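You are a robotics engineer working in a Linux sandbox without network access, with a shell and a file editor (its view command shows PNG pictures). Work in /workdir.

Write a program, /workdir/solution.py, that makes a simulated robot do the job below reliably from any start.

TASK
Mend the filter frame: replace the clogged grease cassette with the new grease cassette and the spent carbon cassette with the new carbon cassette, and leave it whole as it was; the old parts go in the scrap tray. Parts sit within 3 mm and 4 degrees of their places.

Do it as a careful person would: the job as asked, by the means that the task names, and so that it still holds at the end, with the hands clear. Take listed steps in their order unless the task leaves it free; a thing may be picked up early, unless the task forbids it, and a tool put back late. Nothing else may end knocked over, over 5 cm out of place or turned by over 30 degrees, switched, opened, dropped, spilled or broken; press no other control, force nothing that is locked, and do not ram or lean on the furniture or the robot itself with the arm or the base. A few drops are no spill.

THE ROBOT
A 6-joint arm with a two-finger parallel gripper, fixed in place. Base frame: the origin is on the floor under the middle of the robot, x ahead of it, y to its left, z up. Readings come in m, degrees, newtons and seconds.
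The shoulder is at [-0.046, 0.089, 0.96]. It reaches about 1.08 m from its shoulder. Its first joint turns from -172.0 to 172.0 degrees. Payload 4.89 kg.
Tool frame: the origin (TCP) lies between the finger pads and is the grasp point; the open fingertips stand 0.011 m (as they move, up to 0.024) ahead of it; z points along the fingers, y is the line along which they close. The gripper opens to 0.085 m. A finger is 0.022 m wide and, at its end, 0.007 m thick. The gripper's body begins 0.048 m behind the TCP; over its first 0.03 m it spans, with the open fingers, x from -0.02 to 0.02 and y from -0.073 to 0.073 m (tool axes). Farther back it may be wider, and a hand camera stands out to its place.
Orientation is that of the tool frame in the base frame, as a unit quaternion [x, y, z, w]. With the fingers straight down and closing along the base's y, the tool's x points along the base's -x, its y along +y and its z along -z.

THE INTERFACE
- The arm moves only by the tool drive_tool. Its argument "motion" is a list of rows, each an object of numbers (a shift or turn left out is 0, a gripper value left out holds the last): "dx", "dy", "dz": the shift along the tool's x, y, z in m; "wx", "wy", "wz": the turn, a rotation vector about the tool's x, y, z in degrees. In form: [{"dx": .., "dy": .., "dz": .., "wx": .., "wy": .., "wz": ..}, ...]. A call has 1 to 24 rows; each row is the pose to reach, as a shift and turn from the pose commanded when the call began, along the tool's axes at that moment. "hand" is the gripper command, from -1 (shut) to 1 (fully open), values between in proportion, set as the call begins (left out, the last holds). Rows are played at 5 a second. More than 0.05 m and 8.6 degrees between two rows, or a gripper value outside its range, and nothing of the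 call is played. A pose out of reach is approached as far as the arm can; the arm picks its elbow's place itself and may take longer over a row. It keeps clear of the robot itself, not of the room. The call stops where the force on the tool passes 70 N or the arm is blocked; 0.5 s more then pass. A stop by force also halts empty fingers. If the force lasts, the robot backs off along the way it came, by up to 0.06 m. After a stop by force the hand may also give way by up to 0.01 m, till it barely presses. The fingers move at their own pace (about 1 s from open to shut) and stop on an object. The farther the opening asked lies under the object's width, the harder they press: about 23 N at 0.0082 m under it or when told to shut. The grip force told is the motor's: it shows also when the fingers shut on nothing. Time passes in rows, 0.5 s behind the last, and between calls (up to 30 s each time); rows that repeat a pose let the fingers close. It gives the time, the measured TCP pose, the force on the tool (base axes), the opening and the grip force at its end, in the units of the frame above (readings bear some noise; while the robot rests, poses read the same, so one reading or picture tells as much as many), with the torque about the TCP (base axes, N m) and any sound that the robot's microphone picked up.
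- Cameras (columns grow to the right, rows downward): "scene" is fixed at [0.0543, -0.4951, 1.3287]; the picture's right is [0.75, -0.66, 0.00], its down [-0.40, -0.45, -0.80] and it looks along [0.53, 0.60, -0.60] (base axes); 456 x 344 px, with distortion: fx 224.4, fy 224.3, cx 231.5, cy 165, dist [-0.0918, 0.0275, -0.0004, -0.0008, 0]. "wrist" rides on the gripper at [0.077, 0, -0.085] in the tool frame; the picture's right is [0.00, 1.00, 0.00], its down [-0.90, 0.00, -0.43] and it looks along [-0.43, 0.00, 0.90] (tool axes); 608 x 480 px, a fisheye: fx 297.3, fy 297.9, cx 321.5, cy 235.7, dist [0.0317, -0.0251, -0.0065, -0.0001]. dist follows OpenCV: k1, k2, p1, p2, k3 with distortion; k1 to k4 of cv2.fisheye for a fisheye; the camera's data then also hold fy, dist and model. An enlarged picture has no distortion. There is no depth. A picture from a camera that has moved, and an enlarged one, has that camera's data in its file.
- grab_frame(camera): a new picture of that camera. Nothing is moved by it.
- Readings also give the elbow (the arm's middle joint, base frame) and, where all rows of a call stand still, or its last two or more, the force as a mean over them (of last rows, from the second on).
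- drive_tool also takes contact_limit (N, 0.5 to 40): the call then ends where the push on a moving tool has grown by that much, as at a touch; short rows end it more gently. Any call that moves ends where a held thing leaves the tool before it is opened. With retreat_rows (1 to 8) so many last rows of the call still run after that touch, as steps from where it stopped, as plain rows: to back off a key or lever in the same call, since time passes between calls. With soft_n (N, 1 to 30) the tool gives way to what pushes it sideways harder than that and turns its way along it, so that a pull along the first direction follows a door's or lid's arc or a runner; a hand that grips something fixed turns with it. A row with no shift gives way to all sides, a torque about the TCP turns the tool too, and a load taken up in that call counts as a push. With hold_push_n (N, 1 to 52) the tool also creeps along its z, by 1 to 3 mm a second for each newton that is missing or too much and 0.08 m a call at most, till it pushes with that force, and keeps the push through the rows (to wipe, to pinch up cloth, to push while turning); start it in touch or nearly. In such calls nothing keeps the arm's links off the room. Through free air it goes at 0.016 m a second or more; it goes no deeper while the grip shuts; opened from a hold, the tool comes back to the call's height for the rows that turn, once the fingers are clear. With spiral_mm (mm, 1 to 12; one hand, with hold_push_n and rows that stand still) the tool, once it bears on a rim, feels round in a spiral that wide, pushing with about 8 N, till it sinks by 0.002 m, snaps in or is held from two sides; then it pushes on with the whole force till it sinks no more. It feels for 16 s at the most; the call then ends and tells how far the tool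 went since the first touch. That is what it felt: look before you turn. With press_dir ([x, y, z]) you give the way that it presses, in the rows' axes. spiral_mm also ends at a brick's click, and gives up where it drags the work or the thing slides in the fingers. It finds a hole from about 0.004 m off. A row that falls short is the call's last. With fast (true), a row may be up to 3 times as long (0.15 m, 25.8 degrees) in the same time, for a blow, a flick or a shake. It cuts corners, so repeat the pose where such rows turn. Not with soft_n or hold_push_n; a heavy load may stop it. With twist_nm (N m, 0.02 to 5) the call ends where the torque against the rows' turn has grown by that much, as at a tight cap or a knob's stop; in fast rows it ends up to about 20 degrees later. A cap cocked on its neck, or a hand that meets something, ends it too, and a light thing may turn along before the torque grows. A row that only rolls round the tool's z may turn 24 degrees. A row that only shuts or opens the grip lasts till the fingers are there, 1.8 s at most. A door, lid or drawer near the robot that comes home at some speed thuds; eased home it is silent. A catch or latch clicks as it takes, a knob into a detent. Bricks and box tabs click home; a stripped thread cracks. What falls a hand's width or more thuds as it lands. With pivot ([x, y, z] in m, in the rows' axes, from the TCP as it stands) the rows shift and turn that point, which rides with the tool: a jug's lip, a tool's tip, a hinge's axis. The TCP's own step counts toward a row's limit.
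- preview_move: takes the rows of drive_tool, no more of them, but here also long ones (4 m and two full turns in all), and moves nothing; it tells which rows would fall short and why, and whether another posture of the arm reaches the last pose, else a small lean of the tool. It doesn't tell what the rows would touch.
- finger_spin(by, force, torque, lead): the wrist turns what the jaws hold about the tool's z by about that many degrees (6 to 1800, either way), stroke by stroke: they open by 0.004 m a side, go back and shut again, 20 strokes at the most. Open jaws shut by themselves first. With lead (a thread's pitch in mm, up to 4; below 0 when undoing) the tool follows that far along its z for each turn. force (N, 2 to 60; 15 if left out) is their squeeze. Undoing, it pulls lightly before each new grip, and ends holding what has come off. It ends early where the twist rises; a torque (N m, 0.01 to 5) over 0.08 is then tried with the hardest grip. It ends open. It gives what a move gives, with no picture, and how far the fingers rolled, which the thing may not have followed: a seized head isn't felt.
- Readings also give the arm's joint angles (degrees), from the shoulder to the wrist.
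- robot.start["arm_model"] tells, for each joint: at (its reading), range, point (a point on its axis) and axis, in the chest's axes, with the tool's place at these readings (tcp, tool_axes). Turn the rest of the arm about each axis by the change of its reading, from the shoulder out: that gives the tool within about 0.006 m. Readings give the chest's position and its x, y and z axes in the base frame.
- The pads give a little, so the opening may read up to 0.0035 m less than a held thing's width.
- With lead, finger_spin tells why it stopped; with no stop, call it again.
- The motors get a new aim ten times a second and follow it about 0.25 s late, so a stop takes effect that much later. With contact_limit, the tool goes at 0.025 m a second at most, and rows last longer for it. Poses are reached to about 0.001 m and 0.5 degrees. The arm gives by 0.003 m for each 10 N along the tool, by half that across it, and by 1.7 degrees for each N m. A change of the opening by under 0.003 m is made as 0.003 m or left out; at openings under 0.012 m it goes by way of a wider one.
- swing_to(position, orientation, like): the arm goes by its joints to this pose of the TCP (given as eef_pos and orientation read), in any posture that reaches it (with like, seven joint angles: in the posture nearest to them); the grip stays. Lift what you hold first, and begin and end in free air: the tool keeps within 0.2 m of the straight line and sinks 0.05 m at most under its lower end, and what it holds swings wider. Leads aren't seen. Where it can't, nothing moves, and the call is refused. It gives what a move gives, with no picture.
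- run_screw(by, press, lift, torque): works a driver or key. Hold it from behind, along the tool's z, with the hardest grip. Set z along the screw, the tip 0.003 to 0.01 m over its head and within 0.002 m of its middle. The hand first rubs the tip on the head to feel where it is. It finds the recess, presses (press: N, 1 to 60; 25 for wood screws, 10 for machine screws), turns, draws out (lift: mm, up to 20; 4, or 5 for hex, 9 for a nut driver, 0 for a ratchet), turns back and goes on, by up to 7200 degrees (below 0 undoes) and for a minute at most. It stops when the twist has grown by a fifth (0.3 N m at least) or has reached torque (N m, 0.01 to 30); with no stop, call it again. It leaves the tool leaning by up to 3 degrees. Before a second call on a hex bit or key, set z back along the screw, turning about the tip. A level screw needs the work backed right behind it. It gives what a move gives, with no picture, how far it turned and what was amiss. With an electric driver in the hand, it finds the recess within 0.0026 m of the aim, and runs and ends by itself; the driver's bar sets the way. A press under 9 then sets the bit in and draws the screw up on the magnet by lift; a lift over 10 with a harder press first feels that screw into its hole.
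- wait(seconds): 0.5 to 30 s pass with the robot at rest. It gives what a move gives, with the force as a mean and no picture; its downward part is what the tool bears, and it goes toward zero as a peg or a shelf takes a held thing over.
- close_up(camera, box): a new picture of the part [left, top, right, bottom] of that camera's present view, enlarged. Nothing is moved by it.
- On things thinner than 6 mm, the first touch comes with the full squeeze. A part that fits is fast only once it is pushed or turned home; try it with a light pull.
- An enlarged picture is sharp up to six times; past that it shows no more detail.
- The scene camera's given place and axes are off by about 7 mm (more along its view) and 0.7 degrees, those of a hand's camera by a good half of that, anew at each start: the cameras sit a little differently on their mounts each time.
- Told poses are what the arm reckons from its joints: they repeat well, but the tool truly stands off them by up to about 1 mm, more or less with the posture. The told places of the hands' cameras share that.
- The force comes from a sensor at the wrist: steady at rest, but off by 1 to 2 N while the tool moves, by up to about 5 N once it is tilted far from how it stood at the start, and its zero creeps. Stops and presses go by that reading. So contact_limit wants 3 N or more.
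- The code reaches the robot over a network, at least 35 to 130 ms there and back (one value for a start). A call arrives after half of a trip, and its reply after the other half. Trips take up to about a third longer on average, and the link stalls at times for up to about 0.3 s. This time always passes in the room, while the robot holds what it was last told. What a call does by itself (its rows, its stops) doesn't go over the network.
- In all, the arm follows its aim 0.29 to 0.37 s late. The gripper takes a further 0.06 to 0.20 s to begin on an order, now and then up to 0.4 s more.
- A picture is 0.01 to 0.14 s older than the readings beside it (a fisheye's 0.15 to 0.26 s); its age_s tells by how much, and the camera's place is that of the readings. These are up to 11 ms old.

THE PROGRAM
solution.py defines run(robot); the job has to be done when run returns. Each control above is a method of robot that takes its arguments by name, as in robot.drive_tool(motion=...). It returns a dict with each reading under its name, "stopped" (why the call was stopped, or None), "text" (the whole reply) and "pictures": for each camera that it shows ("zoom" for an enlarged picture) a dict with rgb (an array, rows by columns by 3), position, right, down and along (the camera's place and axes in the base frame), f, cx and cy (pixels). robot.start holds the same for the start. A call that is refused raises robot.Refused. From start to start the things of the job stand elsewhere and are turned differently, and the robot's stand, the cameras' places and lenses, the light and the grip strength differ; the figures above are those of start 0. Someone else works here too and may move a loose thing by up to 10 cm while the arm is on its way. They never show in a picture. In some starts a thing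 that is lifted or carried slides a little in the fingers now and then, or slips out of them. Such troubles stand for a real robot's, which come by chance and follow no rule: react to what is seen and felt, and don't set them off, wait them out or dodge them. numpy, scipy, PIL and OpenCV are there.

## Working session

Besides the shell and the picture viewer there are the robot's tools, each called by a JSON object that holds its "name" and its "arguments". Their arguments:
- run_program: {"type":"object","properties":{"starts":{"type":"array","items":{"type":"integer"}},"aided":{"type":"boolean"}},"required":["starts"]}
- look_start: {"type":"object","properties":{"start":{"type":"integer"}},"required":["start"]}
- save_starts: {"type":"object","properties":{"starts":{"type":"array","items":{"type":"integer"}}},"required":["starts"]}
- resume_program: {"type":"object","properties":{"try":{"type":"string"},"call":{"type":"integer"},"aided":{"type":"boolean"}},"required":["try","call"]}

Start 0 reads:
t: 0.0
eef_pos: [0.3191, 0.5165, 1.0546]
orientation: [-0.001, 1.0, 0.0, 0.0]
force: [0.0, 0.0, 0.0]
wrist_torque: [0.0, 0.0, 0.0]
width: 0.0853
gripper_force: 0.0
joint angles: [50.0, 10.7, 0.0, 91.2, 101.9, 90.0, 49.9]
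elbow: [0.1051, 0.0649, 1.378]
chest position: [0.0001, -0.0001, 0.9599]
chest axes: [[1.0, 0.0, 0.0], [0.0, 1.0, 0.0], [0.0, 0.0, 1.0]]
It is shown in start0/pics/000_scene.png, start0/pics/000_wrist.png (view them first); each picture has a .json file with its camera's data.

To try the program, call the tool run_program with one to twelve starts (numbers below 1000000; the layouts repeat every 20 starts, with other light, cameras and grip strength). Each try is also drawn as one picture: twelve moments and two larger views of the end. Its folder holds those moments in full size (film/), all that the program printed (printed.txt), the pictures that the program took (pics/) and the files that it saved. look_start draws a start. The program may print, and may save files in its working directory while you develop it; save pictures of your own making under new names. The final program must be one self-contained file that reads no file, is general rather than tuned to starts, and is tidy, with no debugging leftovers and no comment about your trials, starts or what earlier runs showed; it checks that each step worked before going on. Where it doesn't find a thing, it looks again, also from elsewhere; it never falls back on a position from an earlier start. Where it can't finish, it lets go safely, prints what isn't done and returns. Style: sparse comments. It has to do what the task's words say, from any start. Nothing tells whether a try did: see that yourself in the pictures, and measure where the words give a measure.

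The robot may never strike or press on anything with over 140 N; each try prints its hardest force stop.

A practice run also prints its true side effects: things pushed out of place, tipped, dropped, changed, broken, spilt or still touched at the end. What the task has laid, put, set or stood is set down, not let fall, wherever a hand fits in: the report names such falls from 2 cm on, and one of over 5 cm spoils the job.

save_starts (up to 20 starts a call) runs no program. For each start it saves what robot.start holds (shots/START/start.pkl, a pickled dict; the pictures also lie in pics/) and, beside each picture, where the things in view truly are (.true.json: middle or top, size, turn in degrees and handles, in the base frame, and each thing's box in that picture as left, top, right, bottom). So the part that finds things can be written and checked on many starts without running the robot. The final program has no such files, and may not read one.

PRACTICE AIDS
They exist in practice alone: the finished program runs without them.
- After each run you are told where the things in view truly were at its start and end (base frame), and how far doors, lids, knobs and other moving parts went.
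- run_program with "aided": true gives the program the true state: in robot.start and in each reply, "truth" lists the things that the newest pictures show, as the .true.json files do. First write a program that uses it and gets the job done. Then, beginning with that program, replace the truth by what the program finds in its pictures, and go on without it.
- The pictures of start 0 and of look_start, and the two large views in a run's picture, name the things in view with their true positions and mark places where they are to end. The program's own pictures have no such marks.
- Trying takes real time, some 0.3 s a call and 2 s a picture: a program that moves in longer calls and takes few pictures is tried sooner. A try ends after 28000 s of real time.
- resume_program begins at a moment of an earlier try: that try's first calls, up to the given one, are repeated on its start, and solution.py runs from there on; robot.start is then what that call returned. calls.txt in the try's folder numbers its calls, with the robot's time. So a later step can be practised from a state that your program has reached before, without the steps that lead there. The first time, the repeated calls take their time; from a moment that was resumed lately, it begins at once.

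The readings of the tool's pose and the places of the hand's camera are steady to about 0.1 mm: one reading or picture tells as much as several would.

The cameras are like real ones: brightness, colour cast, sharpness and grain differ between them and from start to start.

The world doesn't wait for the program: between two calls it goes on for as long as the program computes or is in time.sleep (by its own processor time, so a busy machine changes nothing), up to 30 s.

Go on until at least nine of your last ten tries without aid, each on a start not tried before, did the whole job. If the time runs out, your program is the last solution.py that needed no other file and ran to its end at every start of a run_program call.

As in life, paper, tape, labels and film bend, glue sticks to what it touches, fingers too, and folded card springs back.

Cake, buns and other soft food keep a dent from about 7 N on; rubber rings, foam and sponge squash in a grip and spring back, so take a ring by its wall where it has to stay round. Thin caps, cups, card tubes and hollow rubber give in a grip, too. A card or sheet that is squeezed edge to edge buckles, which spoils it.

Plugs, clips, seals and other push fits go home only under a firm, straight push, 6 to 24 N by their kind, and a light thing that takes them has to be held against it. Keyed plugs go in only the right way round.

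```bash
cd /workdir; ls -laR . | head -50; cat start0/pics/*.json
```

```text
.:
total 16
drwxr-xr-x  4 agent agent 4096 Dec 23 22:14 .
drwxr-xr-x 22 root  root  4096 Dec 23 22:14 ..
drwxr-xr-x  2 agent agent 4096 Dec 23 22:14 pics
drwxr-xr-x  3 agent agent 4096 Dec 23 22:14 start0

./pics:
total 8
drwxr-xr-x 2 agent agent 4096 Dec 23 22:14 .
drwxr-xr-x 4 agent agent 4096 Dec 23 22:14 ..

./start0:
total 12
drwxr-xr-x 3 agent agent 4096 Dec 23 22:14 .
drwxr-xr-x 4 agent agent 4096 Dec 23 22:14 ..
drwxr-xr-x 2 agent agent 4096 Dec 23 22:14 pics

./start0/pics:
total 640
drwxr-xr-x 2 agent agent   4096 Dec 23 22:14 .
drwxr-xr-x 3 agent agent   4096 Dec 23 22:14 ..
-rw-r--r-- 1 agent agent    279 Jan  1  1970 000_scene.json
-rw-r--r-- 1 agent agent 274948 Jan  1  1970 000_scene.png
-rw-r--r-- 1 agent agent    270 Jan  1  1970 000_wrist.json
-rw-r--r-- 1 agent agent 358046 Jan  1  1970 000_wrist.png
{"position": [0.0543, -0.4951, 1.3287], "right": [0.7526, -0.6585, 0.0], "down": [-0.3969, -0.4536, -0.7979], "along": [0.5255, 0.6005, -0.6027], "f": 224.4, "cx": 231.5, "cy": 165.0, "fy": 224.3, "dist": [-0.0918, 0.0275, -0.0004, -0.0008, 0], "model": "radial", "age_s": 0.095}{"position": [0.242, 0.517, 1.1396], "right": [-0.0012, 1.0, 0.0002], "down": [0.9026, 0.001, 0.4306], "along": [0.4306, 0.0007, -0.9026], "f": 297.3, "cx": 321.5, "cy": 235.7, "fy": 297.9, "dist": [0.0317, -0.0251, -0.0065, -0.0001], "model": "fisheye", "age_s": 0.208}
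```

View /workdir/start0/pics/000_scene.png

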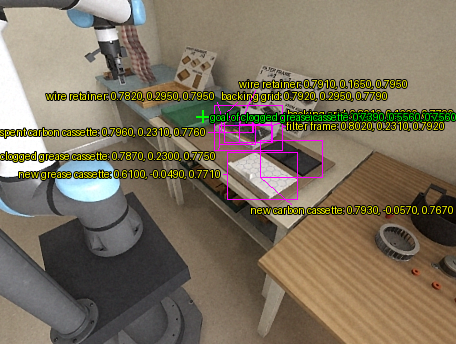

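View /workdir/start0/pics/000_wrist.png

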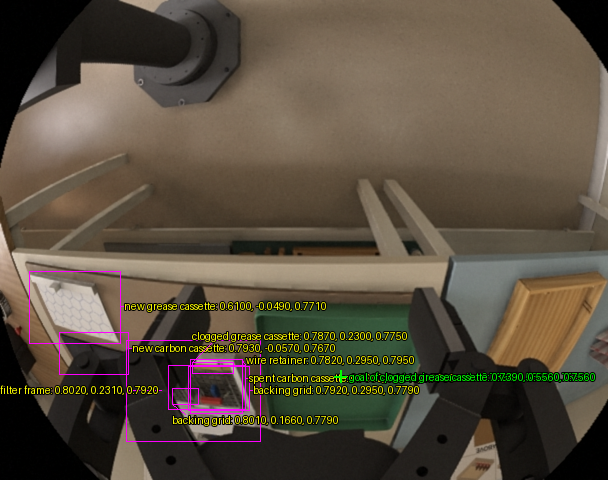

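{"name": "save_starts", "arguments": {"starts": [0,1,2,3,4,5,6,7,8,9,10,11,12,13,14,15,16,17,18,19]}}

```text
shots/0: start.pkl, pics/000_scene.true.json, pics/000_wrist.true.json
shots/1: start.pkl, pics/000_scene.true.json, pics/000_wrist.true.json
shots/2: start.pkl, pics/000_scene.true.json, pics/000_wrist.true.json
shots/3: start.pkl, pics/000_scene.true.json, pics/000_wrist.true.json
shots/4: start.pkl, pics/000_scene.true.json, pics/000_wrist.true.json
shots/5: start.pkl, pics/000_scene.true.json, pics/000_wrist.true.json
shots/6: start.pkl, pics/000_scene.true.json, pics/000_wrist.true.json
shots/7: start.pkl, pics/000_scene.true.json, pics/000_wrist.true.json
shots/8: start.pkl, pics/000_scene.true.json, pics/000_wrist.true.json
shots/9: start.pkl, pics/000_scene.true.json, pics/000_wrist.true.json
shots/10: start.pkl, pics/000_scene.true.json, pics/000_wrist.true.json
shots/11: start.pkl, pics/000_scene.true.json, pics/000_wrist.true.json
shots/12: start.pkl, pics/000_scene.true.json, pics/000_wrist.true.json
shots/13: start.pkl, pics/000_scene.true.json, pics/000_wrist.true.json
shots/14: start.pkl, pics/000_scene.true.json, pics/000_wrist.true.json
shots/15: start.pkl, pics/000_scene.true.json, pics/000_wrist.true.json
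shots/16: start.pkl, pics/000_scene.true.json, pics/000_wrist.true.json
shots/17: start.pkl, pics/000_scene.true.json, pics/000_wrist.true.json
shots/18: start.pkl, pics/000_scene.true.json, pics/000_wrist.true.json
shots/19: start.pkl, pics/000_scene.true.json, pics/000_wrist.true.json
```

{"name": "look_start", "arguments": {"start": 1}}

```text
t: 0.0
eef_pos: [0.3658, 0.4447, 1.0071]
orientation: [-0.001, 1.0, 0.0, -0.001]
force: [0.0, 0.0, 0.0]
wrist_torque: [0.0, 0.0, 0.0]
width: 0.0851
gripper_force: 0.0
joint angles: [41.1, 7.3, 0.0, 102.5, 109.7, 90.0, 41.0]
elbow: [0.096, 0.0409, 1.382]
chest position: [-0.0, -0.0002, 0.96]
chest axes: [[1.0, 0.0004, 0.0], [-0.0004, 1.0, 0.0], [0.0, 0.0, 1.0]]
pictures: runs/002_start1/pics/000_scene.png, runs/002_start1/pics/000_wrist.png
```

```bash
cd /workdir; ls; ls shots/0 shots/0/pics; cat shots/0/pics/000_scene.true.json; echo; cat shots/0/pics/000_wrist.true.json; python3 -c "
import pickle
s=pickle.load(open('shots/0/start.pkl','rb'))
for k,v in s.items():
    if k!='pictures': print(k,':',v)
print({c:{k:(v if k!='rgb' else v.shape) for k,v in p.items()} for c,p in s['pictures'].items()})
"; nproc; free -g; python3 -V; pip list 2>/dev/null
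```

```text
pics
runs
shots
start0
shots/0:
pics
start.pkl

shots/0/pics:
000_scene.json
000_scene.png
000_scene.true.json
000_wrist.json
000_wrist.png
000_wrist.true.json
{"time_s": 0.0, "things": [{"name": "filter frame", "centre": [0.802, 0.231, 0.792], "size": [0.266, 0.218, 0.079], "yaw": -86.0, "tilt": 0, "foot_top_z": [0.752, 0.831], "box": [214, 105, 282, 150]}, {"name": "new grease cassette", "centre": [0.61, -0.049, 0.771], "size": [0.24, 0.16, 0.038], "yaw": -92.0, "tilt": 0, "foot_top_z": [0.752, 0.79], "box": [227, 152, 297, 199]}, {"name": "new carbon cassette", "centre": [0.793, -0.057, 0.767], "size": [0.24, 0.138, 0.031], "yaw": -92.0, "tilt": 0, "foot_top_z": [0.752, 0.783], "box": [260, 140, 322, 177]}, {"name": "backing grid", "centre": [0.792, 0.295, 0.779], "size": [0.11, 0.138, 0.021], "yaw": -86.0, "tilt": 0, "foot_top_z": [0.769, 0.79], "box": [221, 117, 253, 132]}, {"name": "backing grid", "centre": [0.801, 0.166, 0.779], "size": [0.11, 0.138, 0.021], "yaw": -86.0, "tilt": 0, "foot_top_z": [0.769, 0.79], "box": [239, 125, 272, 142]}, {"name": "wire retainer", "centre": [0.782, 0.295, 0.795], "size": [0.08, 0.184, 0.043], "yaw": -86.0, "tilt": 0, "foot_top_z": [0.773, 0.816], "box": [221, 116, 252, 132]}, {"name": "wire retainer", "centre": [0.791, 0.165, 0.795], "size": [0.08, 0.184, 0.043], "yaw": -86.0, "tilt": 0, "foot_top_z": [0.773, 0.816], "box": [239, 124, 271, 142]}, {"name": "clogged grease cassette", "centre": [0.787, 0.23, 0.775], "size": [0.24, 0.16, 0.038], "yaw": -86.0, "tilt": 0, "foot_top_z": [0.756, 0.794], "box": [219, 125, 255, 144]}, {"name": "spent carbon cassette", "centre": [0.796, 0.231, 0.776], "size": [0.24, 0.138, 0.031], "yaw": -86.0, "tilt": 0, "foot_top_z": [0.761, 0.792], "box": [224, 119, 271, 142]}, {"name": "scrap",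 "top": [0.739, 0.556, 0.756], "size": [0.284, 0.374], "yaw": -92.0}]}
{"time_s": 0.0, "things": [{"name": "filter frame", "centre": [0.802, 0.231, 0.792], "size": [0.266, 0.218, 0.079], "yaw": -86.0, "tilt": 0, "foot_top_z": [0.752, 0.831], "box": [126, 340, 260, 441]}, {"name": "new grease cassette", "centre": [0.61, -0.049, 0.771], "size": [0.24, 0.16, 0.038], "yaw": -92.0, "tilt": 0, "foot_top_z": [0.752, 0.79], "box": [29, 271, 120, 343]}, {"name": "new carbon cassette", "centre": [0.793, -0.057, 0.767], "size": [0.24, 0.138, 0.031], "yaw": -92.0, "tilt": 0, "foot_top_z": [0.752, 0.783], "box": [59, 332, 128, 374]}, {"name": "backing grid", "centre": [0.792, 0.295, 0.779], "size": [0.11, 0.138, 0.021], "yaw": -86.0, "tilt": 0, "foot_top_z": [0.769, 0.79], "box": [188, 366, 249, 410]}, {"name": "backing grid", "centre": [0.801, 0.166, 0.779], "size": [0.11, 0.138, 0.021], "yaw": -86.0, "tilt": 0, "foot_top_z": [0.769, 0.79], "box": [172, 388, 198, 404]}, {"name": "wire retainer", "centre": [0.782, 0.295, 0.795], "size": [0.08, 0.184, 0.043], "yaw": -86.0, "tilt": 0, "foot_top_z": [0.773, 0.816], "box": [190, 359, 242, 413]}, {"name": "wire retainer", "centre": [0.791, 0.165, 0.795], "size": [0.08, 0.184, 0.043], "yaw": -86.0, "tilt": 0, "foot_top_z": [0.773, 0.816]}, {"name": "clogged grease cassette", "centre": [0.787, 0.23, 0.775], "size": [0.24, 0.16, 0.038], "yaw": -86.0, "tilt": 0, "foot_top_z": [0.756, 0.794], "box": [192, 362, 233, 373]}, {"name": "spent carbon cassette", "centre": [0.796, 0.231, 0.776], "size": [0.24, 0.138, 0.031], "yaw": -86.0, "tilt": 0, "foot_top_z": [0.761, 0.792], "box": [168, 365, 245, 409]}, {"name": "scrap", "top": [0.739, 0.556, 0.756], "size": [0.284, 0.374], "yaw": -92.0}]}stopped : None
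text : t: 0.0
eef_pos: [0.3191, 0.5165, 1.0546]
orientation: [-0.001, 1.0, 0.0, 0.0]
force: [0.0, 0.0, 0.0]
wrist_torque: [0.0, 0.0, 0.0]
width: 0.0853
gripper_force: 0.0
joint angles: [50.0, 10.7, 0.0, 91.2, 101.9, 90.0, 49.9]
elbow: [0.1051, 0.0649, 1.378]
chest position: [0.0001, -0.0001, 0.9599]
chest axes: [[1.0, 0.0, 0.0], [0.0, 1.0, 0.0], [0.0, 0.0, 1.0]]
t : 0.0
eef_pos : [0.3191, 0.5165, 1.0546]
orientation : [-0.001, 1.0, 0.0, 0.0]
force : [0.0, 0.0, 0.0]
wrist_torque : [0.0, 0.0, 0.0]
width : 0.0853
gripper_force : 0.0
joint angles : [50.0, 10.7, 0.0, 91.2, 101.9, 90.0, 49.9]
elbow : [0.1051, 0.0649, 1.378]
chest position : [0.0001, -0.0001, 0.9599]
chest axes : [[1.0, 0.0, 0.0], [0.0, 1.0, 0.0], [0.0, 0.0, 1.0]]
arm_model : {'at': [49.98, 10.69, 0.0, 91.25, 101.91, 90.02, 49.9], 'range': [[-170.0, 170.0], [-95.0, 112.0], [0.0, 0.0], [2.0, 164.0], [-66.0, 273.0], [-170.0, 170.0], [-175.0, 175.0]], 'point': [[0.06, 0.0, 0.0], [-0.0457, 0.0887, 0.0], [-0.0457, 0.0887, 0.0], [0.1053, 0.0649, 0.4176], [0.3519, 0.3586, 0.3366], [0.2547, 0.4403, 0.3366], [0.319, 0.5168, 0.2365]], 'axis': [[0.0, 0.0, 1.0], [-0.7659, 0.643, 0.0], [0.0, 0.0, 0.0], [-0.7659, 0.643, 0.0], [0.7659, -0.643, 0.0], [-0.643, -0.7659, 0.0004], [0.0, -0.0005, -1.0]], 'slides': [False, False, False, False, False, False, False], 'tcp': [0.319, 0.5167, 0.0945], 'tool_axes': [[-1.0, -0.0015, 0.0], [-0.0015, 1.0, -0.0005], [0.0, -0.0005, -1.0]]}
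{'scene': {'position': array([ 0.0543, -0.4951,  1.3287]), 'right': array([ 0.7526, -0.6585,  0.    ]), 'down': array([-0.3969, -0.4536, -0.7979]), 'along': array([ 0.5255,  0.6005, -0.6027]), 'f': 224.4, 'cx': 231.5, 'cy': 165.0, 'fy': 224.3, 'dist': array([-0.0918,  0.0275, -0.0004, -0.0008,  0.    ]), 'model': 'radial', 'age_s': 0.095, 'rgb': (344, 456, 3)}, 'wrist': {'position': array([0.242 , 0.517 , 1.1396]), 'right': array([-1.2e-03,  1.0e+00,  2.0e-04]), 'down': array([0.9026, 0.001 , 0.4306]), 'along': array([ 4.306e-01,  7.000e-04, -9.026e-01]), 'f': 297.3, 'cx': 321.5, 'cy': 235.7, 'fy': 297.9, 'dist': array([ 0.0317, -0.0251, -0.0065, -0.0001]), 'model': 'fisheye', 'age_s': 0.208, 'rgb': (480, 608, 3)}}
2
               total        used        free      shared  buff/cache   available
Mem:               3           0           3           0           0           3
Swap:              0           0           0
Python 3.13.15
```

View /workdir/runs/002_start1/pics/000_scene.png

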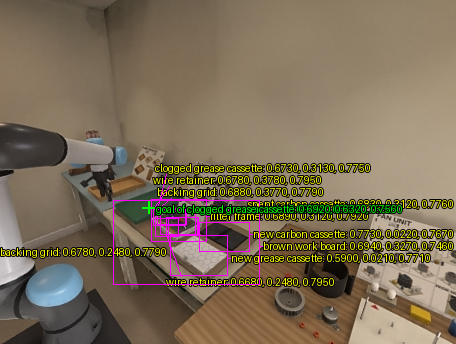

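```bash
cd /workdir; cat > lay.py <<'E'
import json,pickle,numpy as np
for s in range(20):
    seen={}
    for c in('scene','wrist'):
        for t in json.load(open(f'shots/{s}/pics/000_{c}.true.json'))['things']:
            seen[(t['name'],tuple(t.get('centre',t.get('top'))))]=t
    st=pickle.load(open(f'shots/{s}/start.pkl','rb'))
    print('==',s,st['eef_pos'],st['orientation'],st['chest position'],st['pictures']['scene']['position'],st['pictures']['wrist']['f'],st['pictures']['wrist']['rgb'].shape,st['pictures']['scene']['rgb'].shape)
    for (n,c),t in seen.items(): print('  ',n,c,t['size'],t.get('yaw'),t.get('foot_top_z'), {k:v for k,v in t.items() if k not in('name','centre','top','size','yaw','foot_top_z','box','tilt')} or '')
E
python3 lay.py; python3 -c "import cv2,scipy,numpy;print(cv2.__version__,scipy.__version__,numpy.__version__)"; python3 -c "import matplotlib"; python3 -c "import torch"; which gcc g++ cc
```

```text
== 0 [0.3191, 0.5165, 1.0546] [-0.001, 1.0, 0.0, 0.0] [0.0001, -0.0001, 0.9599] [ 0.0543 -0.4951  1.3287] 297.3 (480, 608, 3) (344, 456, 3)
   filter frame (0.802, 0.231, 0.792) [0.266, 0.218, 0.079] -86.0 [0.752, 0.831] 
   new grease cassette (0.61, -0.049, 0.771) [0.24, 0.16, 0.038] -92.0 [0.752, 0.79] 
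   new carbon cassette (0.793, -0.057, 0.767) [0.24, 0.138, 0.031] -92.0 [0.752, 0.783] 
   backing grid (0.792, 0.295, 0.779) [0.11, 0.138, 0.021] -86.0 [0.769, 0.79] 
   backing grid (0.801, 0.166, 0.779) [0.11, 0.138, 0.021] -86.0 [0.769, 0.79] 
   wire retainer (0.782, 0.295, 0.795) [0.08, 0.184, 0.043] -86.0 [0.773, 0.816] 
   wire retainer (0.791, 0.165, 0.795) [0.08, 0.184, 0.043] -86.0 [0.773, 0.816] 
   clogged grease cassette (0.787, 0.23, 0.775) [0.24, 0.16, 0.038] -86.0 [0.756, 0.794] 
   spent carbon cassette (0.796, 0.231, 0.776) [0.24, 0.138, 0.031] -86.0 [0.761, 0.792] 
   scrap (0.739, 0.556, 0.756) [0.284, 0.374] -92.0 None 
== 1 [0.3658, 0.4447, 1.0071] [-0.001, 1.0, 0.0, -0.001] [-0.0, -0.0002, 0.96] [ 0.056  -0.645   1.4911] 297.3 (480, 608, 3) (344, 456, 3)
   filter frame (0.689, 0.312, 0.792) [0.266, 0.218, 0.079] -94.0 [0.752, 0.831] 
   new grease cassette (0.59, 0.021, 0.771) [0.24, 0.16, 0.038] -90.0 [0.752, 0.79] 
   new carbon cassette (0.773, 0.022, 0.767) [0.24, 0.138, 0.031] -90.0 [0.752, 0.783] 
   backing grid (0.688, 0.377, 0.779) [0.11, 0.138, 0.021] -94.0 [0.769, 0.79] 
   backing grid (0.678, 0.248, 0.779) [0.11, 0.138, 0.021] -94.0 [0.769, 0.79] 
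   wire retainer (0.678, 0.378, 0.795) [0.08, 0.184, 0.043] -94.0 [0.773, 0.816] 
   wire retainer (0.668, 0.248, 0.795) [0.08, 0.184, 0.043] -94.0 [0.773, 0.816] 
   clogged grease cassette (0.673, 0.313, 0.775) [0.24, 0.16, 0.038] -94.0 [0.756, 0.794] 
   spent carbon cassette (0.683, 0.312, 0.776) [0.24, 0.138, 0.031] -94.0 [0.761, 0.792] 
   scrap (0.692, 0.632, 0.756) [0.284, 0.374] -90.0 None 
   brown work board (0.694, 0.327, 0.746) [0.92, 0.41, 0.012] -90.0 [0.74, 0.752] 
== 2 [0.3616, 0.4236, 1.0411] [0.0, 1.0, 0.001, 0.0] [0.0, -0.0001, 0.9598] [ 0.054  -0.4953  1.3283] 297.3 (480, 608, 3) (344, 456, 3)
   filter frame (0.597, 0.259, 0.792) [0.266, 0.218, 0.079] -95.0 [0.752, 0.831] 
   new grease cassette (0.455, -0.033, 0.771) [0.24, 0.16, 0.038] -91.0 [0.752, 0.79] 
   new carbon cassette (0.693, -0.032, 0.767) [0.24, 0.138, 0.031] -79.0 [0.752, 0.783] 
   backing grid (0.597, 0.324, 0.779) [0.11, 0.138, 0.021] -95.0 [0.769, 0.79] 
   backing grid (0.586, 0.195, 0.779) [0.11, 0.138, 0.021] -95.0 [0.769, 0.79] 
   wire retainer (0.587, 0.325, 0.795) [0.08, 0.184, 0.043] -95.0 [0.773, 0.816] 
   wire retainer (0.576, 0.196, 0.795) [0.08, 0.184, 0.043] -95.0 [0.773, 0.816] 
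   clogged grease cassette (0.581, 0.26, 0.775) [0.24, 0.16, 0.038] -95.0 [0.756, 0.794] 
   spent carbon cassette (0.591, 0.259, 0.776) [0.24, 0.138, 0.031] -95.0 [0.761, 0.792] 
   scrap (0.575, 0.574, 0.756) [0.284, 0.374] -91.0 None 
   scrap tray (0.575, 0.574, 0.772) [0.29, 0.38, 0.04] -91.0 [0.752, 0.792] 
   brown work board (0.567, 0.27, 0.746) [0.92, 0.41, 0.012] -91.0 [0.74, 0.752] 
== 3 [0.5596, 0.0311, 1.0711] [0.002, 1.0, 0.0, 0.0] [-0.0, 0.0, 0.9601] [ 0.2261 -0.4972  1.3289] 297.3 (480, 608, 3) (344, 456, 3)
   filter frame (0.758, 0.214, 0.792) [0.266, 0.218, 0.079] -87.0 [0.752, 0.831] 
   new grease cassette (0.628, -0.064, 0.771) [0.24, 0.16, 0.038] -90.0 [0.752, 0.79] 
   new carbon cassette (0.869, -0.065, 0.767) [0.24, 0.138, 0.031] 88.0 [0.752, 0.783] 
   backing grid (0.75, 0.278, 0.779) [0.11, 0.138, 0.021] -87.0 [0.769, 0.79] 
   backing grid (0.755, 0.149, 0.779) [0.11, 0.138, 0.021] -87.0 [0.769, 0.79] 
   wire retainer (0.74, 0.278, 0.795) [0.08, 0.184, 0.043] -87.0 [0.773, 0.816] 
   wire retainer (0.746, 0.148, 0.795) [0.08, 0.184, 0.043] -87.0 [0.773, 0.816] 
   clogged grease cassette (0.743, 0.213, 0.775) [0.24, 0.16, 0.038] -87.0 [0.756, 0.794] 
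   spent carbon cassette (0.753, 0.213, 0.776) [0.24, 0.138, 0.031] -87.0 [0.761, 0.792] 
   scrap (0.729, 0.547, 0.756) [0.284, 0.374] -90.0 None 
   brown work board (0.731, 0.242, 0.746) [0.92, 0.41, 0.012] -90.0 [0.74, 0.752] 
== 4 [0.3624, 0.2748, 1.0467] [-0.001, 1.0, 0.0, 0.0] [-0.0001, 0.0001, 0.96] [ 0.2257 -0.6468  1.3287] 297.3 (480, 608, 3) (344, 456, 3)
   filter frame (0.649, 0.295, 0.792) [0.266, 0.218, 0.079] -80.0 [0.752, 0.831] 
   new grease cassette (0.574, -0.04, 0.771) [0.24, 0.16, 0.038] 97.0 [0.752, 0.79] 
   new carbon cassette (0.827, -0.038, 0.767) [0.24, 0.138, 0.031] -99.0 [0.752, 0.783] 
   backing grid (0.632, 0.358, 0.779) [0.11, 0.138, 0.021] -80.0 [0.769, 0.79] 
   backing grid (0.654, 0.229, 0.779) [0.11, 0.138, 0.021] -80.0 [0.769, 0.79] 
   wire retainer (0.622, 0.356, 0.795) [0.08, 0.184, 0.043] -80.0 [0.773, 0.816] 
   wire retainer (0.644, 0.228, 0.795) [0.08, 0.184, 0.043] -80.0 [0.773, 0.816] 
   clogged grease cassette (0.633, 0.292, 0.775) [0.24, 0.16, 0.038] -80.0 [0.756, 0.794] 
   spent carbon cassette (0.643, 0.294, 0.776) [0.24, 0.138, 0.031] -80.0 [0.761, 0.792] 
   scrap (0.665, 0.624, 0.756) [0.284, 0.374] -89.0 None 
   brown work board (0.669, 0.319, 0.746) [0.92, 0.41, 0.012] -89.0 [0.74, 0.752] 
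== 5 [0.5555, 0.1194, 1.0448] [0.001, 1.0, -0.001, 0.0] [-0.0, 0.0001, 0.9602] [0.0567 0.4982 1.3294] 297.3 (480, 608, 3) (344, 456, 3)
   filter frame (0.706, 0.343, 0.792) [0.266, 0.218, 0.079] -90.0 [0.752, 0.831] 
   new grease cassette (0.517, 0.073, 0.771) [0.24, 0.16, 0.038] -90.0 [0.752, 0.79] 
   new carbon cassette (0.7, 0.073, 0.767) [0.24, 0.138, 0.031] -90.0 [0.752, 0.783] 
   backing grid (0.7, 0.408, 0.779) [0.11, 0.138, 0.021] -90.0 [0.769, 0.79] 
   backing grid (0.7, 0.278, 0.779) [0.11, 0.138, 0.021] -90.0 [0.769, 0.79] 
   wire retainer (0.69, 0.408, 0.795) [0.08, 0.184, 0.043] -90.0 [0.773, 0.816] 
   wire retainer (0.69, 0.278, 0.795) [0.08, 0.184, 0.043] -90.0 [0.773, 0.816] 
   clogged grease cassette (0.69, 0.343, 0.775) [0.24, 0.16, 0.038] -90.0 [0.756, 0.794] 
   spent carbon cassette (0.7, 0.343, 0.776) [0.24, 0.138, 0.031] -90.0 [0.761, 0.792] 
   scrap (0.619, 0.683, 0.756) [0.284, 0.374] -90.0 None 
   brown work board (0.621, 0.378, 0.746) [0.92, 0.41, 0.012] -90.0 [0.74, 0.752] 
== 6 [0.5337, 0.3272, 1.0345] [0.0, 1.0, 0.0, 0.0] [0.0001, -0.0, 0.9601] [ 0.4042 -0.4941  1.3297] 297.3 (480, 608, 3) (344, 456, 3)
   filter frame (0.811, 0.299, 0.792) [0.266, 0.218, 0.079] -94.0 [0.752, 0.831] 
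   new grease cassette (0.688, -0.007, 0.771) [0.24, 0.16, 0.038] -89.0 [0.752, 0.79] 
   new carbon cassette (0.871, -0.003, 0.767) [0.24, 0.138, 0.031] -89.0 [0.752, 0.783] 
   backing grid (0.81, 0.364, 0.779) [0.11, 0.138, 0.021] -94.0 [0.769, 0.79] 
   backing grid (0.801, 0.234, 0.779) [0.11, 0.138, 0.021] -94.0 [0.769, 0.79] 
   wire retainer (0.8, 0.365, 0.795) [0.08, 0.184, 0.043] -94.0 [0.773, 0.816] 
   wire retainer (0.791, 0.235, 0.795) [0.08, 0.184, 0.043] -94.0 [0.773, 0.816] 
   clogged grease cassette (0.795, 0.3, 0.775) [0.24, 0.16, 0.038] -94.0 [0.756, 0.794] 
   spent carbon cassette (0.805, 0.299, 0.776) [0.24, 0.138, 0.031] -94.0 [0.761, 0.792] 
   scrap (0.778, 0.605, 0.756) [0.284, 0.374] -89.0 None 
   brown work board (0.785, 0.3, 0.746) [0.92, 0.41, 0.012] -89.0 [0.74, 0.752] 
== 7 [0.3771, 0.3816, 1.007] [0.0, 1.0, 0.0, 0.0] [-0.0, 0.0001, 0.96] [ 0.0545 -0.6455  1.3286] 297.3 (480, 608, 3) (344, 456, 3)
   filter frame (0.665, 0.198, 0.792) [0.266, 0.218, 0.079] -93.0 [0.752, 0.831] 
   new grease cassette (0.593, -0.132, 0.771) [0.24, 0.16, 0.038] 95.0 [0.752, 0.79] 
   new carbon cassette (0.83, -0.126, 0.767) [0.24, 0.138, 0.031] 6.0 [0.752, 0.783] 
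   backing grid (0.662, 0.264, 0.779) [0.11, 0.138, 0.021] -93.0 [0.769, 0.79] 
   backing grid (0.655, 0.134, 0.779) [0.11, 0.138, 0.021] -93.0 [0.769, 0.79] 
   wire retainer (0.652, 0.264, 0.795) [0.08, 0.184, 0.043] -93.0 [0.773, 0.816] 
   wire retainer (0.645, 0.134, 0.795) [0.08, 0.184, 0.043] -93.0 [0.773, 0.816] 
   clogged grease cassette (0.649, 0.199, 0.775) [0.24, 0.16, 0.038] -93.0 [0.756, 0.794] 
   spent carbon cassette (0.659, 0.199, 0.776) [0.24, 0.138, 0.031] -93.0 [0.761, 0.792] 
   scrap (0.722, 0.518, 0.756) [0.284, 0.374] -90.0 None 
   scrap tray (0.722, 0.518, 0.772) [0.29, 0.38, 0.04] -90.0 [0.752, 0.792] 
== 8 [0.2415, 0.4275, 1.1012] [0.0, 1.0, 0.0, 0.0] [-0.0001, -0.0001, 0.9601] [0.4001 0.6454 1.4869] 297.3 (480, 608, 3) (344, 456, 3)
   filter frame (0.803, 0.366, 0.792) [0.266, 0.218, 0.079] -81.0 [0.752, 0.831] 
   new grease cassette (0.589, 0.079, 0.771) [0.24, 0.16, 0.038] 90.0 [0.752, 0.79] 
   new carbon cassette (0.857, 0.058, 0.767) [0.24, 0.138, 0.031] -78.0 [0.752, 0.783] 
   backing grid (0.788, 0.43, 0.779) [0.11, 0.138, 0.021] -81.0 [0.769, 0.79] 
   backing grid (0.807, 0.301, 0.779) [0.11, 0.138, 0.021] -81.0 [0.769, 0.79] 
   wire retainer (0.778, 0.428, 0.795) [0.08, 0.184, 0.043] -81.0 [0.773, 0.816] 
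   wire retainer (0.797, 0.3, 0.795) [0.08, 0.184, 0.043] -81.0 [0.773, 0.816] 
   clogged grease cassette (0.788, 0.364, 0.775) [0.24, 0.16, 0.038] -81.0 [0.756, 0.794] 
   spent carbon cassette (0.798, 0.365, 0.776) [0.24, 0.138, 0.031] -81.0 [0.761, 0.792] 
   scrap (0.728, 0.695, 0.756) [0.284, 0.374] -90.0 None 
== 9 [0.34, 0.2671, 1.0143] [-0.001, 1.0, 0.0, 0.0] [-0.0001, 0.0001, 0.9599] [ 0.2247 -0.4942  1.3304] 297.3 (480, 608, 3) (344, 456, 3)
   filter frame (0.82, 0.2, 0.792) [0.266, 0.218, 0.079] -97.0 [0.752, 0.831] 
   new grease cassette (0.66, -0.074, 0.771) [0.24, 0.16, 0.038] -92.0 [0.752, 0.79] 
   new carbon cassette (0.913, -0.133, 0.767) [0.24, 0.138, 0.031] -84.0 [0.752, 0.783] 
   backing grid (0.822, 0.265, 0.779) [0.11, 0.138, 0.021] -97.0 [0.769, 0.79] 
   backing grid (0.806, 0.136, 0.779) [0.11, 0.138, 0.021] -97.0 [0.769, 0.79] 
   wire retainer (0.812, 0.267, 0.795) [0.08, 0.184, 0.043] -97.0 [0.773, 0.816] 
   wire retainer (0.796, 0.138, 0.795) [0.08, 0.184, 0.043] -97.0 [0.773, 0.816] 
   clogged grease cassette (0.804, 0.202, 0.775) [0.24, 0.16, 0.038] -97.0 [0.756, 0.794] 
   spent carbon cassette (0.814, 0.201, 0.776) [0.24, 0.138, 0.031] -97.0 [0.761, 0.792] 
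   scrap (0.784, 0.532, 0.756) [0.284, 0.374] -92.0 None 
== 10 [0.2114, 0.4659, 1.1051] [0.001, 1.0, 0.001, 0.002] [0.0, -0.0, 0.96] [ 0.3978 -0.6432  1.4872] 297.3 (480, 608, 3) (344, 456, 3)
   filter frame (0.618, 0.253, 0.792) [0.266, 0.218, 0.079] -84.0 [0.752, 0.831] 
   new grease cassette (0.479, -0.049, 0.771) [0.24, 0.16, 0.038] -90.0 [0.752, 0.79] 
   new carbon cassette (0.662, -0.05, 0.767) [0.24, 0.138, 0.031] -90.0 [0.752, 0.783] 
   backing grid (0.606, 0.317, 0.779) [0.11, 0.138, 0.021] -84.0 [0.769, 0.79] 
   backing grid (0.619, 0.188, 0.779) [0.11, 0.138, 0.021] -84.0 [0.769, 0.79] 
   wire retainer (0.596, 0.316, 0.795) [0.08, 0.184, 0.043] -84.0 [0.773, 0.816] 
   wire retainer (0.609, 0.187, 0.795) [0.08, 0.184, 0.043] -84.0 [0.773, 0.816] 
   clogged grease cassette (0.603, 0.251, 0.775) [0.24, 0.16, 0.038] -84.0 [0.756, 0.794] 
   spent carbon cassette (0.613, 0.252, 0.776) [0.24, 0.138, 0.031] -84.0 [0.761, 0.792] 
   scrap (0.587, 0.56, 0.756) [0.284, 0.374] -90.0 None 
== 11 [0.4885, -0.2593, 1.0385] [0.0, 1.0, -0.001, 0.0] [0.0001, -0.0002, 0.96] [0.2288 0.6472 1.4846] 297.3 (480, 608, 3) (344, 456, 3)
   filter frame (0.669, 0.218, 0.792) [0.266, 0.218, 0.079] -95.0 [0.752, 0.831] 
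   new grease cassette (0.572, -0.079, 0.771) [0.24, 0.16, 0.038] -90.0 [0.752, 0.79] 
   new carbon cassette (0.796, -0.142, 0.767) [0.24, 0.138, 0.031] 51.0 [0.752, 0.783] 
   backing grid (0.669, 0.283, 0.779) [0.11, 0.138, 0.021] -95.0 [0.769, 0.79] 
   backing grid (0.657, 0.154, 0.779) [0.11, 0.138, 0.021] -95.0 [0.769, 0.79] 
   wire retainer (0.659, 0.284, 0.795) [0.08, 0.184, 0.043] -95.0 [0.773, 0.816] 
   wire retainer (0.647, 0.155, 0.795) [0.08, 0.184, 0.043] -95.0 [0.773, 0.816] 
   clogged grease cassette (0.653, 0.219, 0.775) [0.24, 0.16, 0.038] -95.0 [0.756, 0.794] 
   spent carbon cassette (0.663, 0.218, 0.776) [0.24, 0.138, 0.031] -95.0 [0.761, 0.792] 
   scrap (0.682, 0.53, 0.756) [0.284, 0.374] -90.0 None 
   impeller (0.629, -0.545, 0.758) [0.11, 0.11, 0.036] -90.0 [0.74, 0.776] 
   impeller thumb nut (0.729, -0.49, 0.754) [0.026, 0.026, 0.028] -90.0 [0.74, 0.768] 
== 12 [0.546, -0.0806, 1.0542] [-0.001, 1.0, 0.0, 0.0] [-0.0, -0.0001, 0.96] [0.2219 0.6446 1.3278] 297.3 (480, 608, 3) (344, 456, 3)
   filter frame (0.738, 0.216, 0.792) [0.266, 0.218, 0.079] -83.0 [0.752, 0.831] 
   new grease cassette (0.587, -0.134, 0.771) [0.24, 0.16, 0.038] 87.0 [0.752, 0.79] 
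   new carbon cassette (0.781, -0.123, 0.767) [0.24, 0.138, 0.031] 91.0 [0.752, 0.783] 
   backing grid (0.725, 0.28, 0.779) [0.11, 0.138, 0.021] -83.0 [0.769, 0.79] 
   backing grid (0.74, 0.151, 0.779) [0.11, 0.138, 0.021] -83.0 [0.769, 0.79] 
   wire retainer (0.715, 0.279, 0.795) [0.08, 0.184, 0.043] -83.0 [0.773, 0.816] 
   wire retainer (0.73, 0.149, 0.795) [0.08, 0.184, 0.043] -83.0 [0.773, 0.816] 
   clogged grease cassette (0.723, 0.214, 0.775) [0.24, 0.16, 0.038] -83.0 [0.756, 0.794] 
   spent carbon cassette (0.733, 0.215, 0.776) [0.24, 0.138, 0.031] -83.0 [0.761, 0.792] 
   scrap (0.718, 0.531, 0.756) [0.284, 0.374] -90.0 None 
== 13 [0.4029, 0.2629, 1.0436] [0.0, 1.0, 0.0, 0.0] [-0.0, 0.0001, 0.96] [ 0.0548 -0.4961  1.3283] 297.3 (480, 608, 3) (344, 456, 3)
   filter frame (0.749, 0.198, 0.792) [0.266, 0.218, 0.079] -93.0 [0.752, 0.831] 
   new grease cassette (0.627, -0.084, 0.771) [0.24, 0.16, 0.038] -89.0 [0.752, 0.79] 
   new carbon cassette (0.81, -0.081, 0.767) [0.24, 0.138, 0.031] -89.0 [0.752, 0.783] 
   backing grid (0.747, 0.263, 0.779) [0.11, 0.138, 0.021] -93.0 [0.769, 0.79] 
   backing grid (0.74, 0.134, 0.779) [0.11, 0.138, 0.021] -93.0 [0.769, 0.79] 
   wire retainer (0.737, 0.264, 0.795) [0.08, 0.184, 0.043] -93.0 [0.773, 0.816] 
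   wire retainer (0.73, 0.134, 0.795) [0.08, 0.184, 0.043] -93.0 [0.773, 0.816] 
   clogged grease cassette (0.734, 0.199, 0.775) [0.24, 0.16, 0.038] -93.0 [0.756, 0.794] 
   spent carbon cassette (0.744, 0.199, 0.776) [0.24, 0.138, 0.031] -93.0 [0.761, 0.792] 
   scrap (0.724, 0.528, 0.756) [0.284, 0.374] -89.0 None 
   brown work board (0.728, 0.223, 0.746) [0.92, 0.41, 0.012] -89.0 [0.74, 0.752] 
== 14 [0.346, 0.5036, 1.0329] [0.0, 1.0, 0.001, 0.0] [0.0001, 0.0001, 0.9601] [0.4001 0.6465 1.3254] 297.3 (480, 608, 3) (344, 456, 3)
   filter frame (0.64, 0.291, 0.792) [0.266, 0.218, 0.079] -101.0 [0.752, 0.831] 
   new grease cassette (0.526, -0.007, 0.771) [0.24, 0.16, 0.038] -90.0 [0.752, 0.79] 
   new carbon cassette (0.709, -0.006, 0.767) [0.24, 0.138, 0.031] -90.0 [0.752, 0.783] 
   backing grid (0.646, 0.356, 0.779) [0.11, 0.138, 0.021] -101.0 [0.769, 0.79] 
   backing grid (0.622, 0.228, 0.779) [0.11, 0.138, 0.021] -101.0 [0.769, 0.79] 
   wire retainer (0.636, 0.358, 0.795) [0.08, 0.184, 0.043] -101.0 [0.773, 0.816] 
   wire retainer (0.612, 0.23, 0.795) [0.08, 0.184, 0.043] -101.0 [0.773, 0.816] 
   clogged grease cassette (0.624, 0.294, 0.775) [0.24, 0.16, 0.038] -101.0 [0.756, 0.794] 
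   spent carbon cassette (0.634, 0.292, 0.776) [0.24, 0.138, 0.031] -101.0 [0.761, 0.792] 
   scrap (0.627, 0.604, 0.756) [0.284, 0.374] -90.0 None 
   scrap tray (0.627, 0.604, 0.772) [0.29, 0.38, 0.04] -90.0 [0.752, 0.792] 
== 15 [0.439, 0.3518, 1.1017] [-0.001, 1.0, 0.0, 0.0] [-0.0002, -0.0, 0.9602] [0.0543 0.6451 1.3286] 297.3 (480, 608, 3) (344, 456, 3)
   filter frame (0.751, 0.183, 0.792) [0.266, 0.218, 0.079] -86.0 [0.752, 0.831] 
   new grease cassette (0.637, -0.113, 0.771) [0.24, 0.16, 0.038] -89.0 [0.752, 0.79] 
   new carbon cassette (0.82, -0.109, 0.767) [0.24, 0.138, 0.031] -89.0 [0.752, 0.783] 
   backing grid (0.741, 0.247, 0.779) [0.11, 0.138, 0.021] -86.0 [0.769, 0.79] 
   backing grid (0.75, 0.118, 0.779) [0.11, 0.138, 0.021] -86.0 [0.769, 0.79] 
   wire retainer (0.731, 0.247, 0.795) [0.08, 0.184, 0.043] -86.0 [0.773, 0.816] 
   wire retainer (0.74, 0.117, 0.795) [0.08, 0.184, 0.043] -86.0 [0.773, 0.816] 
   clogged grease cassette (0.736, 0.182, 0.775) [0.24, 0.16, 0.038] -86.0 [0.756, 0.794] 
   spent carbon cassette (0.746, 0.182, 0.776) [0.24, 0.138, 0.031] -86.0 [0.761, 0.792] 
   scrap (0.727, 0.499, 0.756) [0.284, 0.374] -89.0 None 
== 16 [0.3955, 0.4162, 1.067] [0.0, 1.0, 0.0, 0.0] [-0.0, 0.0001, 0.96] [ 0.0503 -0.6436  1.4885] 297.3 (480, 608, 3) (344, 456, 3)
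   filter frame (0.612, 0.36, 0.792) [0.266, 0.218, 0.079] -96.0 [0.752, 0.831] 
   new grease cassette (0.535, 0.077, 0.771) [0.24, 0.16, 0.038] -89.0 [0.752, 0.79] 
   new carbon cassette (0.718, 0.079, 0.767) [0.24, 0.138, 0.031] -89.0 [0.752, 0.783] 
   backing grid (0.612, 0.425, 0.779) [0.11, 0.138, 0.021] -96.0 [0.769, 0.79] 
   backing grid (0.599, 0.296, 0.779) [0.11, 0.138, 0.021] -96.0 [0.769, 0.79] 
   wire retainer (0.602, 0.426, 0.795) [0.08, 0.184, 0.043] -96.0 [0.773, 0.816] 
   wire retainer (0.59, 0.297, 0.795) [0.08, 0.184, 0.043] -96.0 [0.773, 0.816] 
   clogged grease cassette (0.596, 0.362, 0.775) [0.24, 0.16, 0.038] -96.0 [0.756, 0.794] 
   spent carbon cassette (0.606, 0.361, 0.776) [0.24, 0.138, 0.031] -96.0 [0.761, 0.792] 
   scrap (0.631, 0.688, 0.756) [0.284, 0.374] -89.0 None 
   brown work board (0.636, 0.383, 0.746) [0.92, 0.41, 0.012] -89.0 [0.74, 0.752] 
== 17 [0.4203, 0.213, 1.0635] [0.0, 1.0, -0.001, -0.001] [0.0, -0.0, 0.9599] [ 0.4031 -0.6448  1.3281] 297.3 (480, 608, 3) (344, 456, 3)
   filter frame (0.624, 0.247, 0.792) [0.266, 0.218, 0.079] -90.0 [0.752, 0.831] 
   new grease cassette (0.587, -0.066, 0.771) [0.24, 0.16, 0.038] -90.0 [0.752, 0.79] 
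   new carbon cassette (0.823, -0.121, 0.767) [0.24, 0.138, 0.031] 8.0 [0.752, 0.783] 
   backing grid (0.618, 0.312, 0.779) [0.11, 0.138, 0.021] -90.0 [0.769, 0.79] 
   backing grid (0.618, 0.182, 0.779) [0.11, 0.138, 0.021] -90.0 [0.769, 0.79] 
   wire retainer (0.608, 0.312, 0.795) [0.08, 0.184, 0.043] -90.0 [0.773, 0.816] 
   wire retainer (0.608, 0.182, 0.795) [0.08, 0.184, 0.043] -90.0 [0.773, 0.816] 
   clogged grease cassette (0.608, 0.247, 0.775) [0.24, 0.16, 0.038] -90.0 [0.756, 0.794] 
   spent carbon cassette (0.618, 0.247, 0.776) [0.24, 0.138, 0.031] -90.0 [0.761, 0.792] 
   scrap (0.692, 0.544, 0.756) [0.284, 0.374] -90.0 None 
   brown work board (0.692, 0.239, 0.746) [0.92, 0.41, 0.012] -90.0 [0.74, 0.752] 
== 18 [0.3684, 0.4159, 1.0684] [0.0, 1.0, -0.002, 0.0] [-0.0001, 0.0, 0.9599] [ 0.052  -0.6442  1.4881] 297.3 (480, 608, 3) (344, 456, 3)
   filter frame (0.687, 0.281, 0.792) [0.266, 0.218, 0.079] -97.0 [0.752, 0.831] 
   new grease cassette (0.618, -0.025, 0.771) [0.24, 0.16, 0.038] -89.0 [0.752, 0.79] 
   new carbon cassette (0.825, -0.067, 0.767) [0.24, 0.138, 0.031] 116.0 [0.752, 0.783] 
   backing grid (0.69, 0.346, 0.779) [0.11, 0.138, 0.021] -97.0 [0.769, 0.79] 
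   backing grid (0.673, 0.217, 0.779) [0.11, 0.138, 0.021] -97.0 [0.769, 0.79] 
   wire retainer (0.68, 0.347, 0.795) [0.08, 0.184, 0.043] -97.0 [0.773, 0.816] 
   wire retainer (0.663, 0.218, 0.795) [0.08, 0.184, 0.043] -97.0 [0.773, 0.816] 
   clogged grease cassette (0.672, 0.282, 0.775) [0.24, 0.16, 0.038] -97.0 [0.756, 0.794] 
   spent carbon cassette (0.682, 0.281, 0.776) [0.24, 0.138, 0.031] -97.0 [0.761, 0.792] 
   scrap (0.709, 0.587, 0.756) [0.284, 0.374] -89.0 None 
== 19 [0.6054, -0.1335, 1.0172] [0.0, 1.0, 0.0, 0.0] [-0.0001, 0.0, 0.96] [0.3989 0.6459 1.4867] 297.3 (480, 608, 3) (344, 456, 3)
   filter frame (0.615, 0.213, 0.792) [0.266, 0.218, 0.079] -88.0 [0.752, 0.831] 
   new grease cassette (0.504, -0.088, 0.771) [0.24, 0.16, 0.038] -92.0 [0.752, 0.79] 
   new carbon cassette (0.712, -0.103, 0.767) [0.24, 0.138, 0.031] -70.0 [0.752, 0.783] 
   backing grid (0.606, 0.278, 0.779) [0.11, 0.138, 0.021] -88.0 [0.769, 0.79] 
   backing grid (0.611, 0.148, 0.779) [0.11, 0.138, 0.021] -88.0 [0.769, 0.79] 
   wire retainer (0.596, 0.278, 0.795) [0.08, 0.184, 0.043] -88.0 [0.773, 0.816] 
   wire retainer (0.601, 0.148, 0.795) [0.08, 0.184, 0.043] -88.0 [0.773, 0.816] 
   clogged grease cassette (0.599, 0.213, 0.775) [0.24, 0.16, 0.038] -88.0 [0.756, 0.794] 
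   spent carbon cassette (0.609, 0.213, 0.776) [0.24, 0.138, 0.031] -88.0 [0.761, 0.792] 
   scrap (0.626, 0.519, 0.756) [0.284, 0.374] -92.0 None 
   brown work board (0.618, 0.214, 0.746) [0.92, 0.41, 0.012] -92.0 [0.74, 0.752] 
   impeller thumb nut (0.679, -0.49, 0.754) [0.026, 0.026, 0.028] -90.0 [0.74, 0.768] 
4.12.0 1.16.1 2.3.5Traceback (most recent call last):
  File "<string>", line 1, in <module>
    import matplotlib
ModuleNotFoundError: No module named 'matplotlib'
Traceback (most recent call last):
  File "<string>", line 1, in <module>
    import torch
ModuleNotFoundError: No module named 'torch'
which: no gcc in (/usr/local/sbin:/usr/local/bin:/usr/sbin:/usr/bin:/sbin:/bin)
which: no g++ in (/usr/local/sbin:/usr/local/bin:/usr/sbin:/usr/bin:/sbin:/bin)
which: no cc in (/usr/local/sbin:/usr/local/bin:/usr/sbin:/usr/bin:/sbin:/bin)
```

```bash
cd /workdir; python3 -c "
import cv2,numpy as np,pickle
for c in('scene','wrist'):
    ims=[cv2.resize(pickle.load(open(f'shots/{s}/start.pkl','rb'))['pictures'][c]['rgb'],(456,344)) for s in range(20)]
    m=np.vstack([np.hstack(ims[i*4:i*4+4]) for i in range(5)])
    cv2.imwrite(f'pics/all_{c}.png',m[:,:,::-1])
"
```

```text
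(no output)
```

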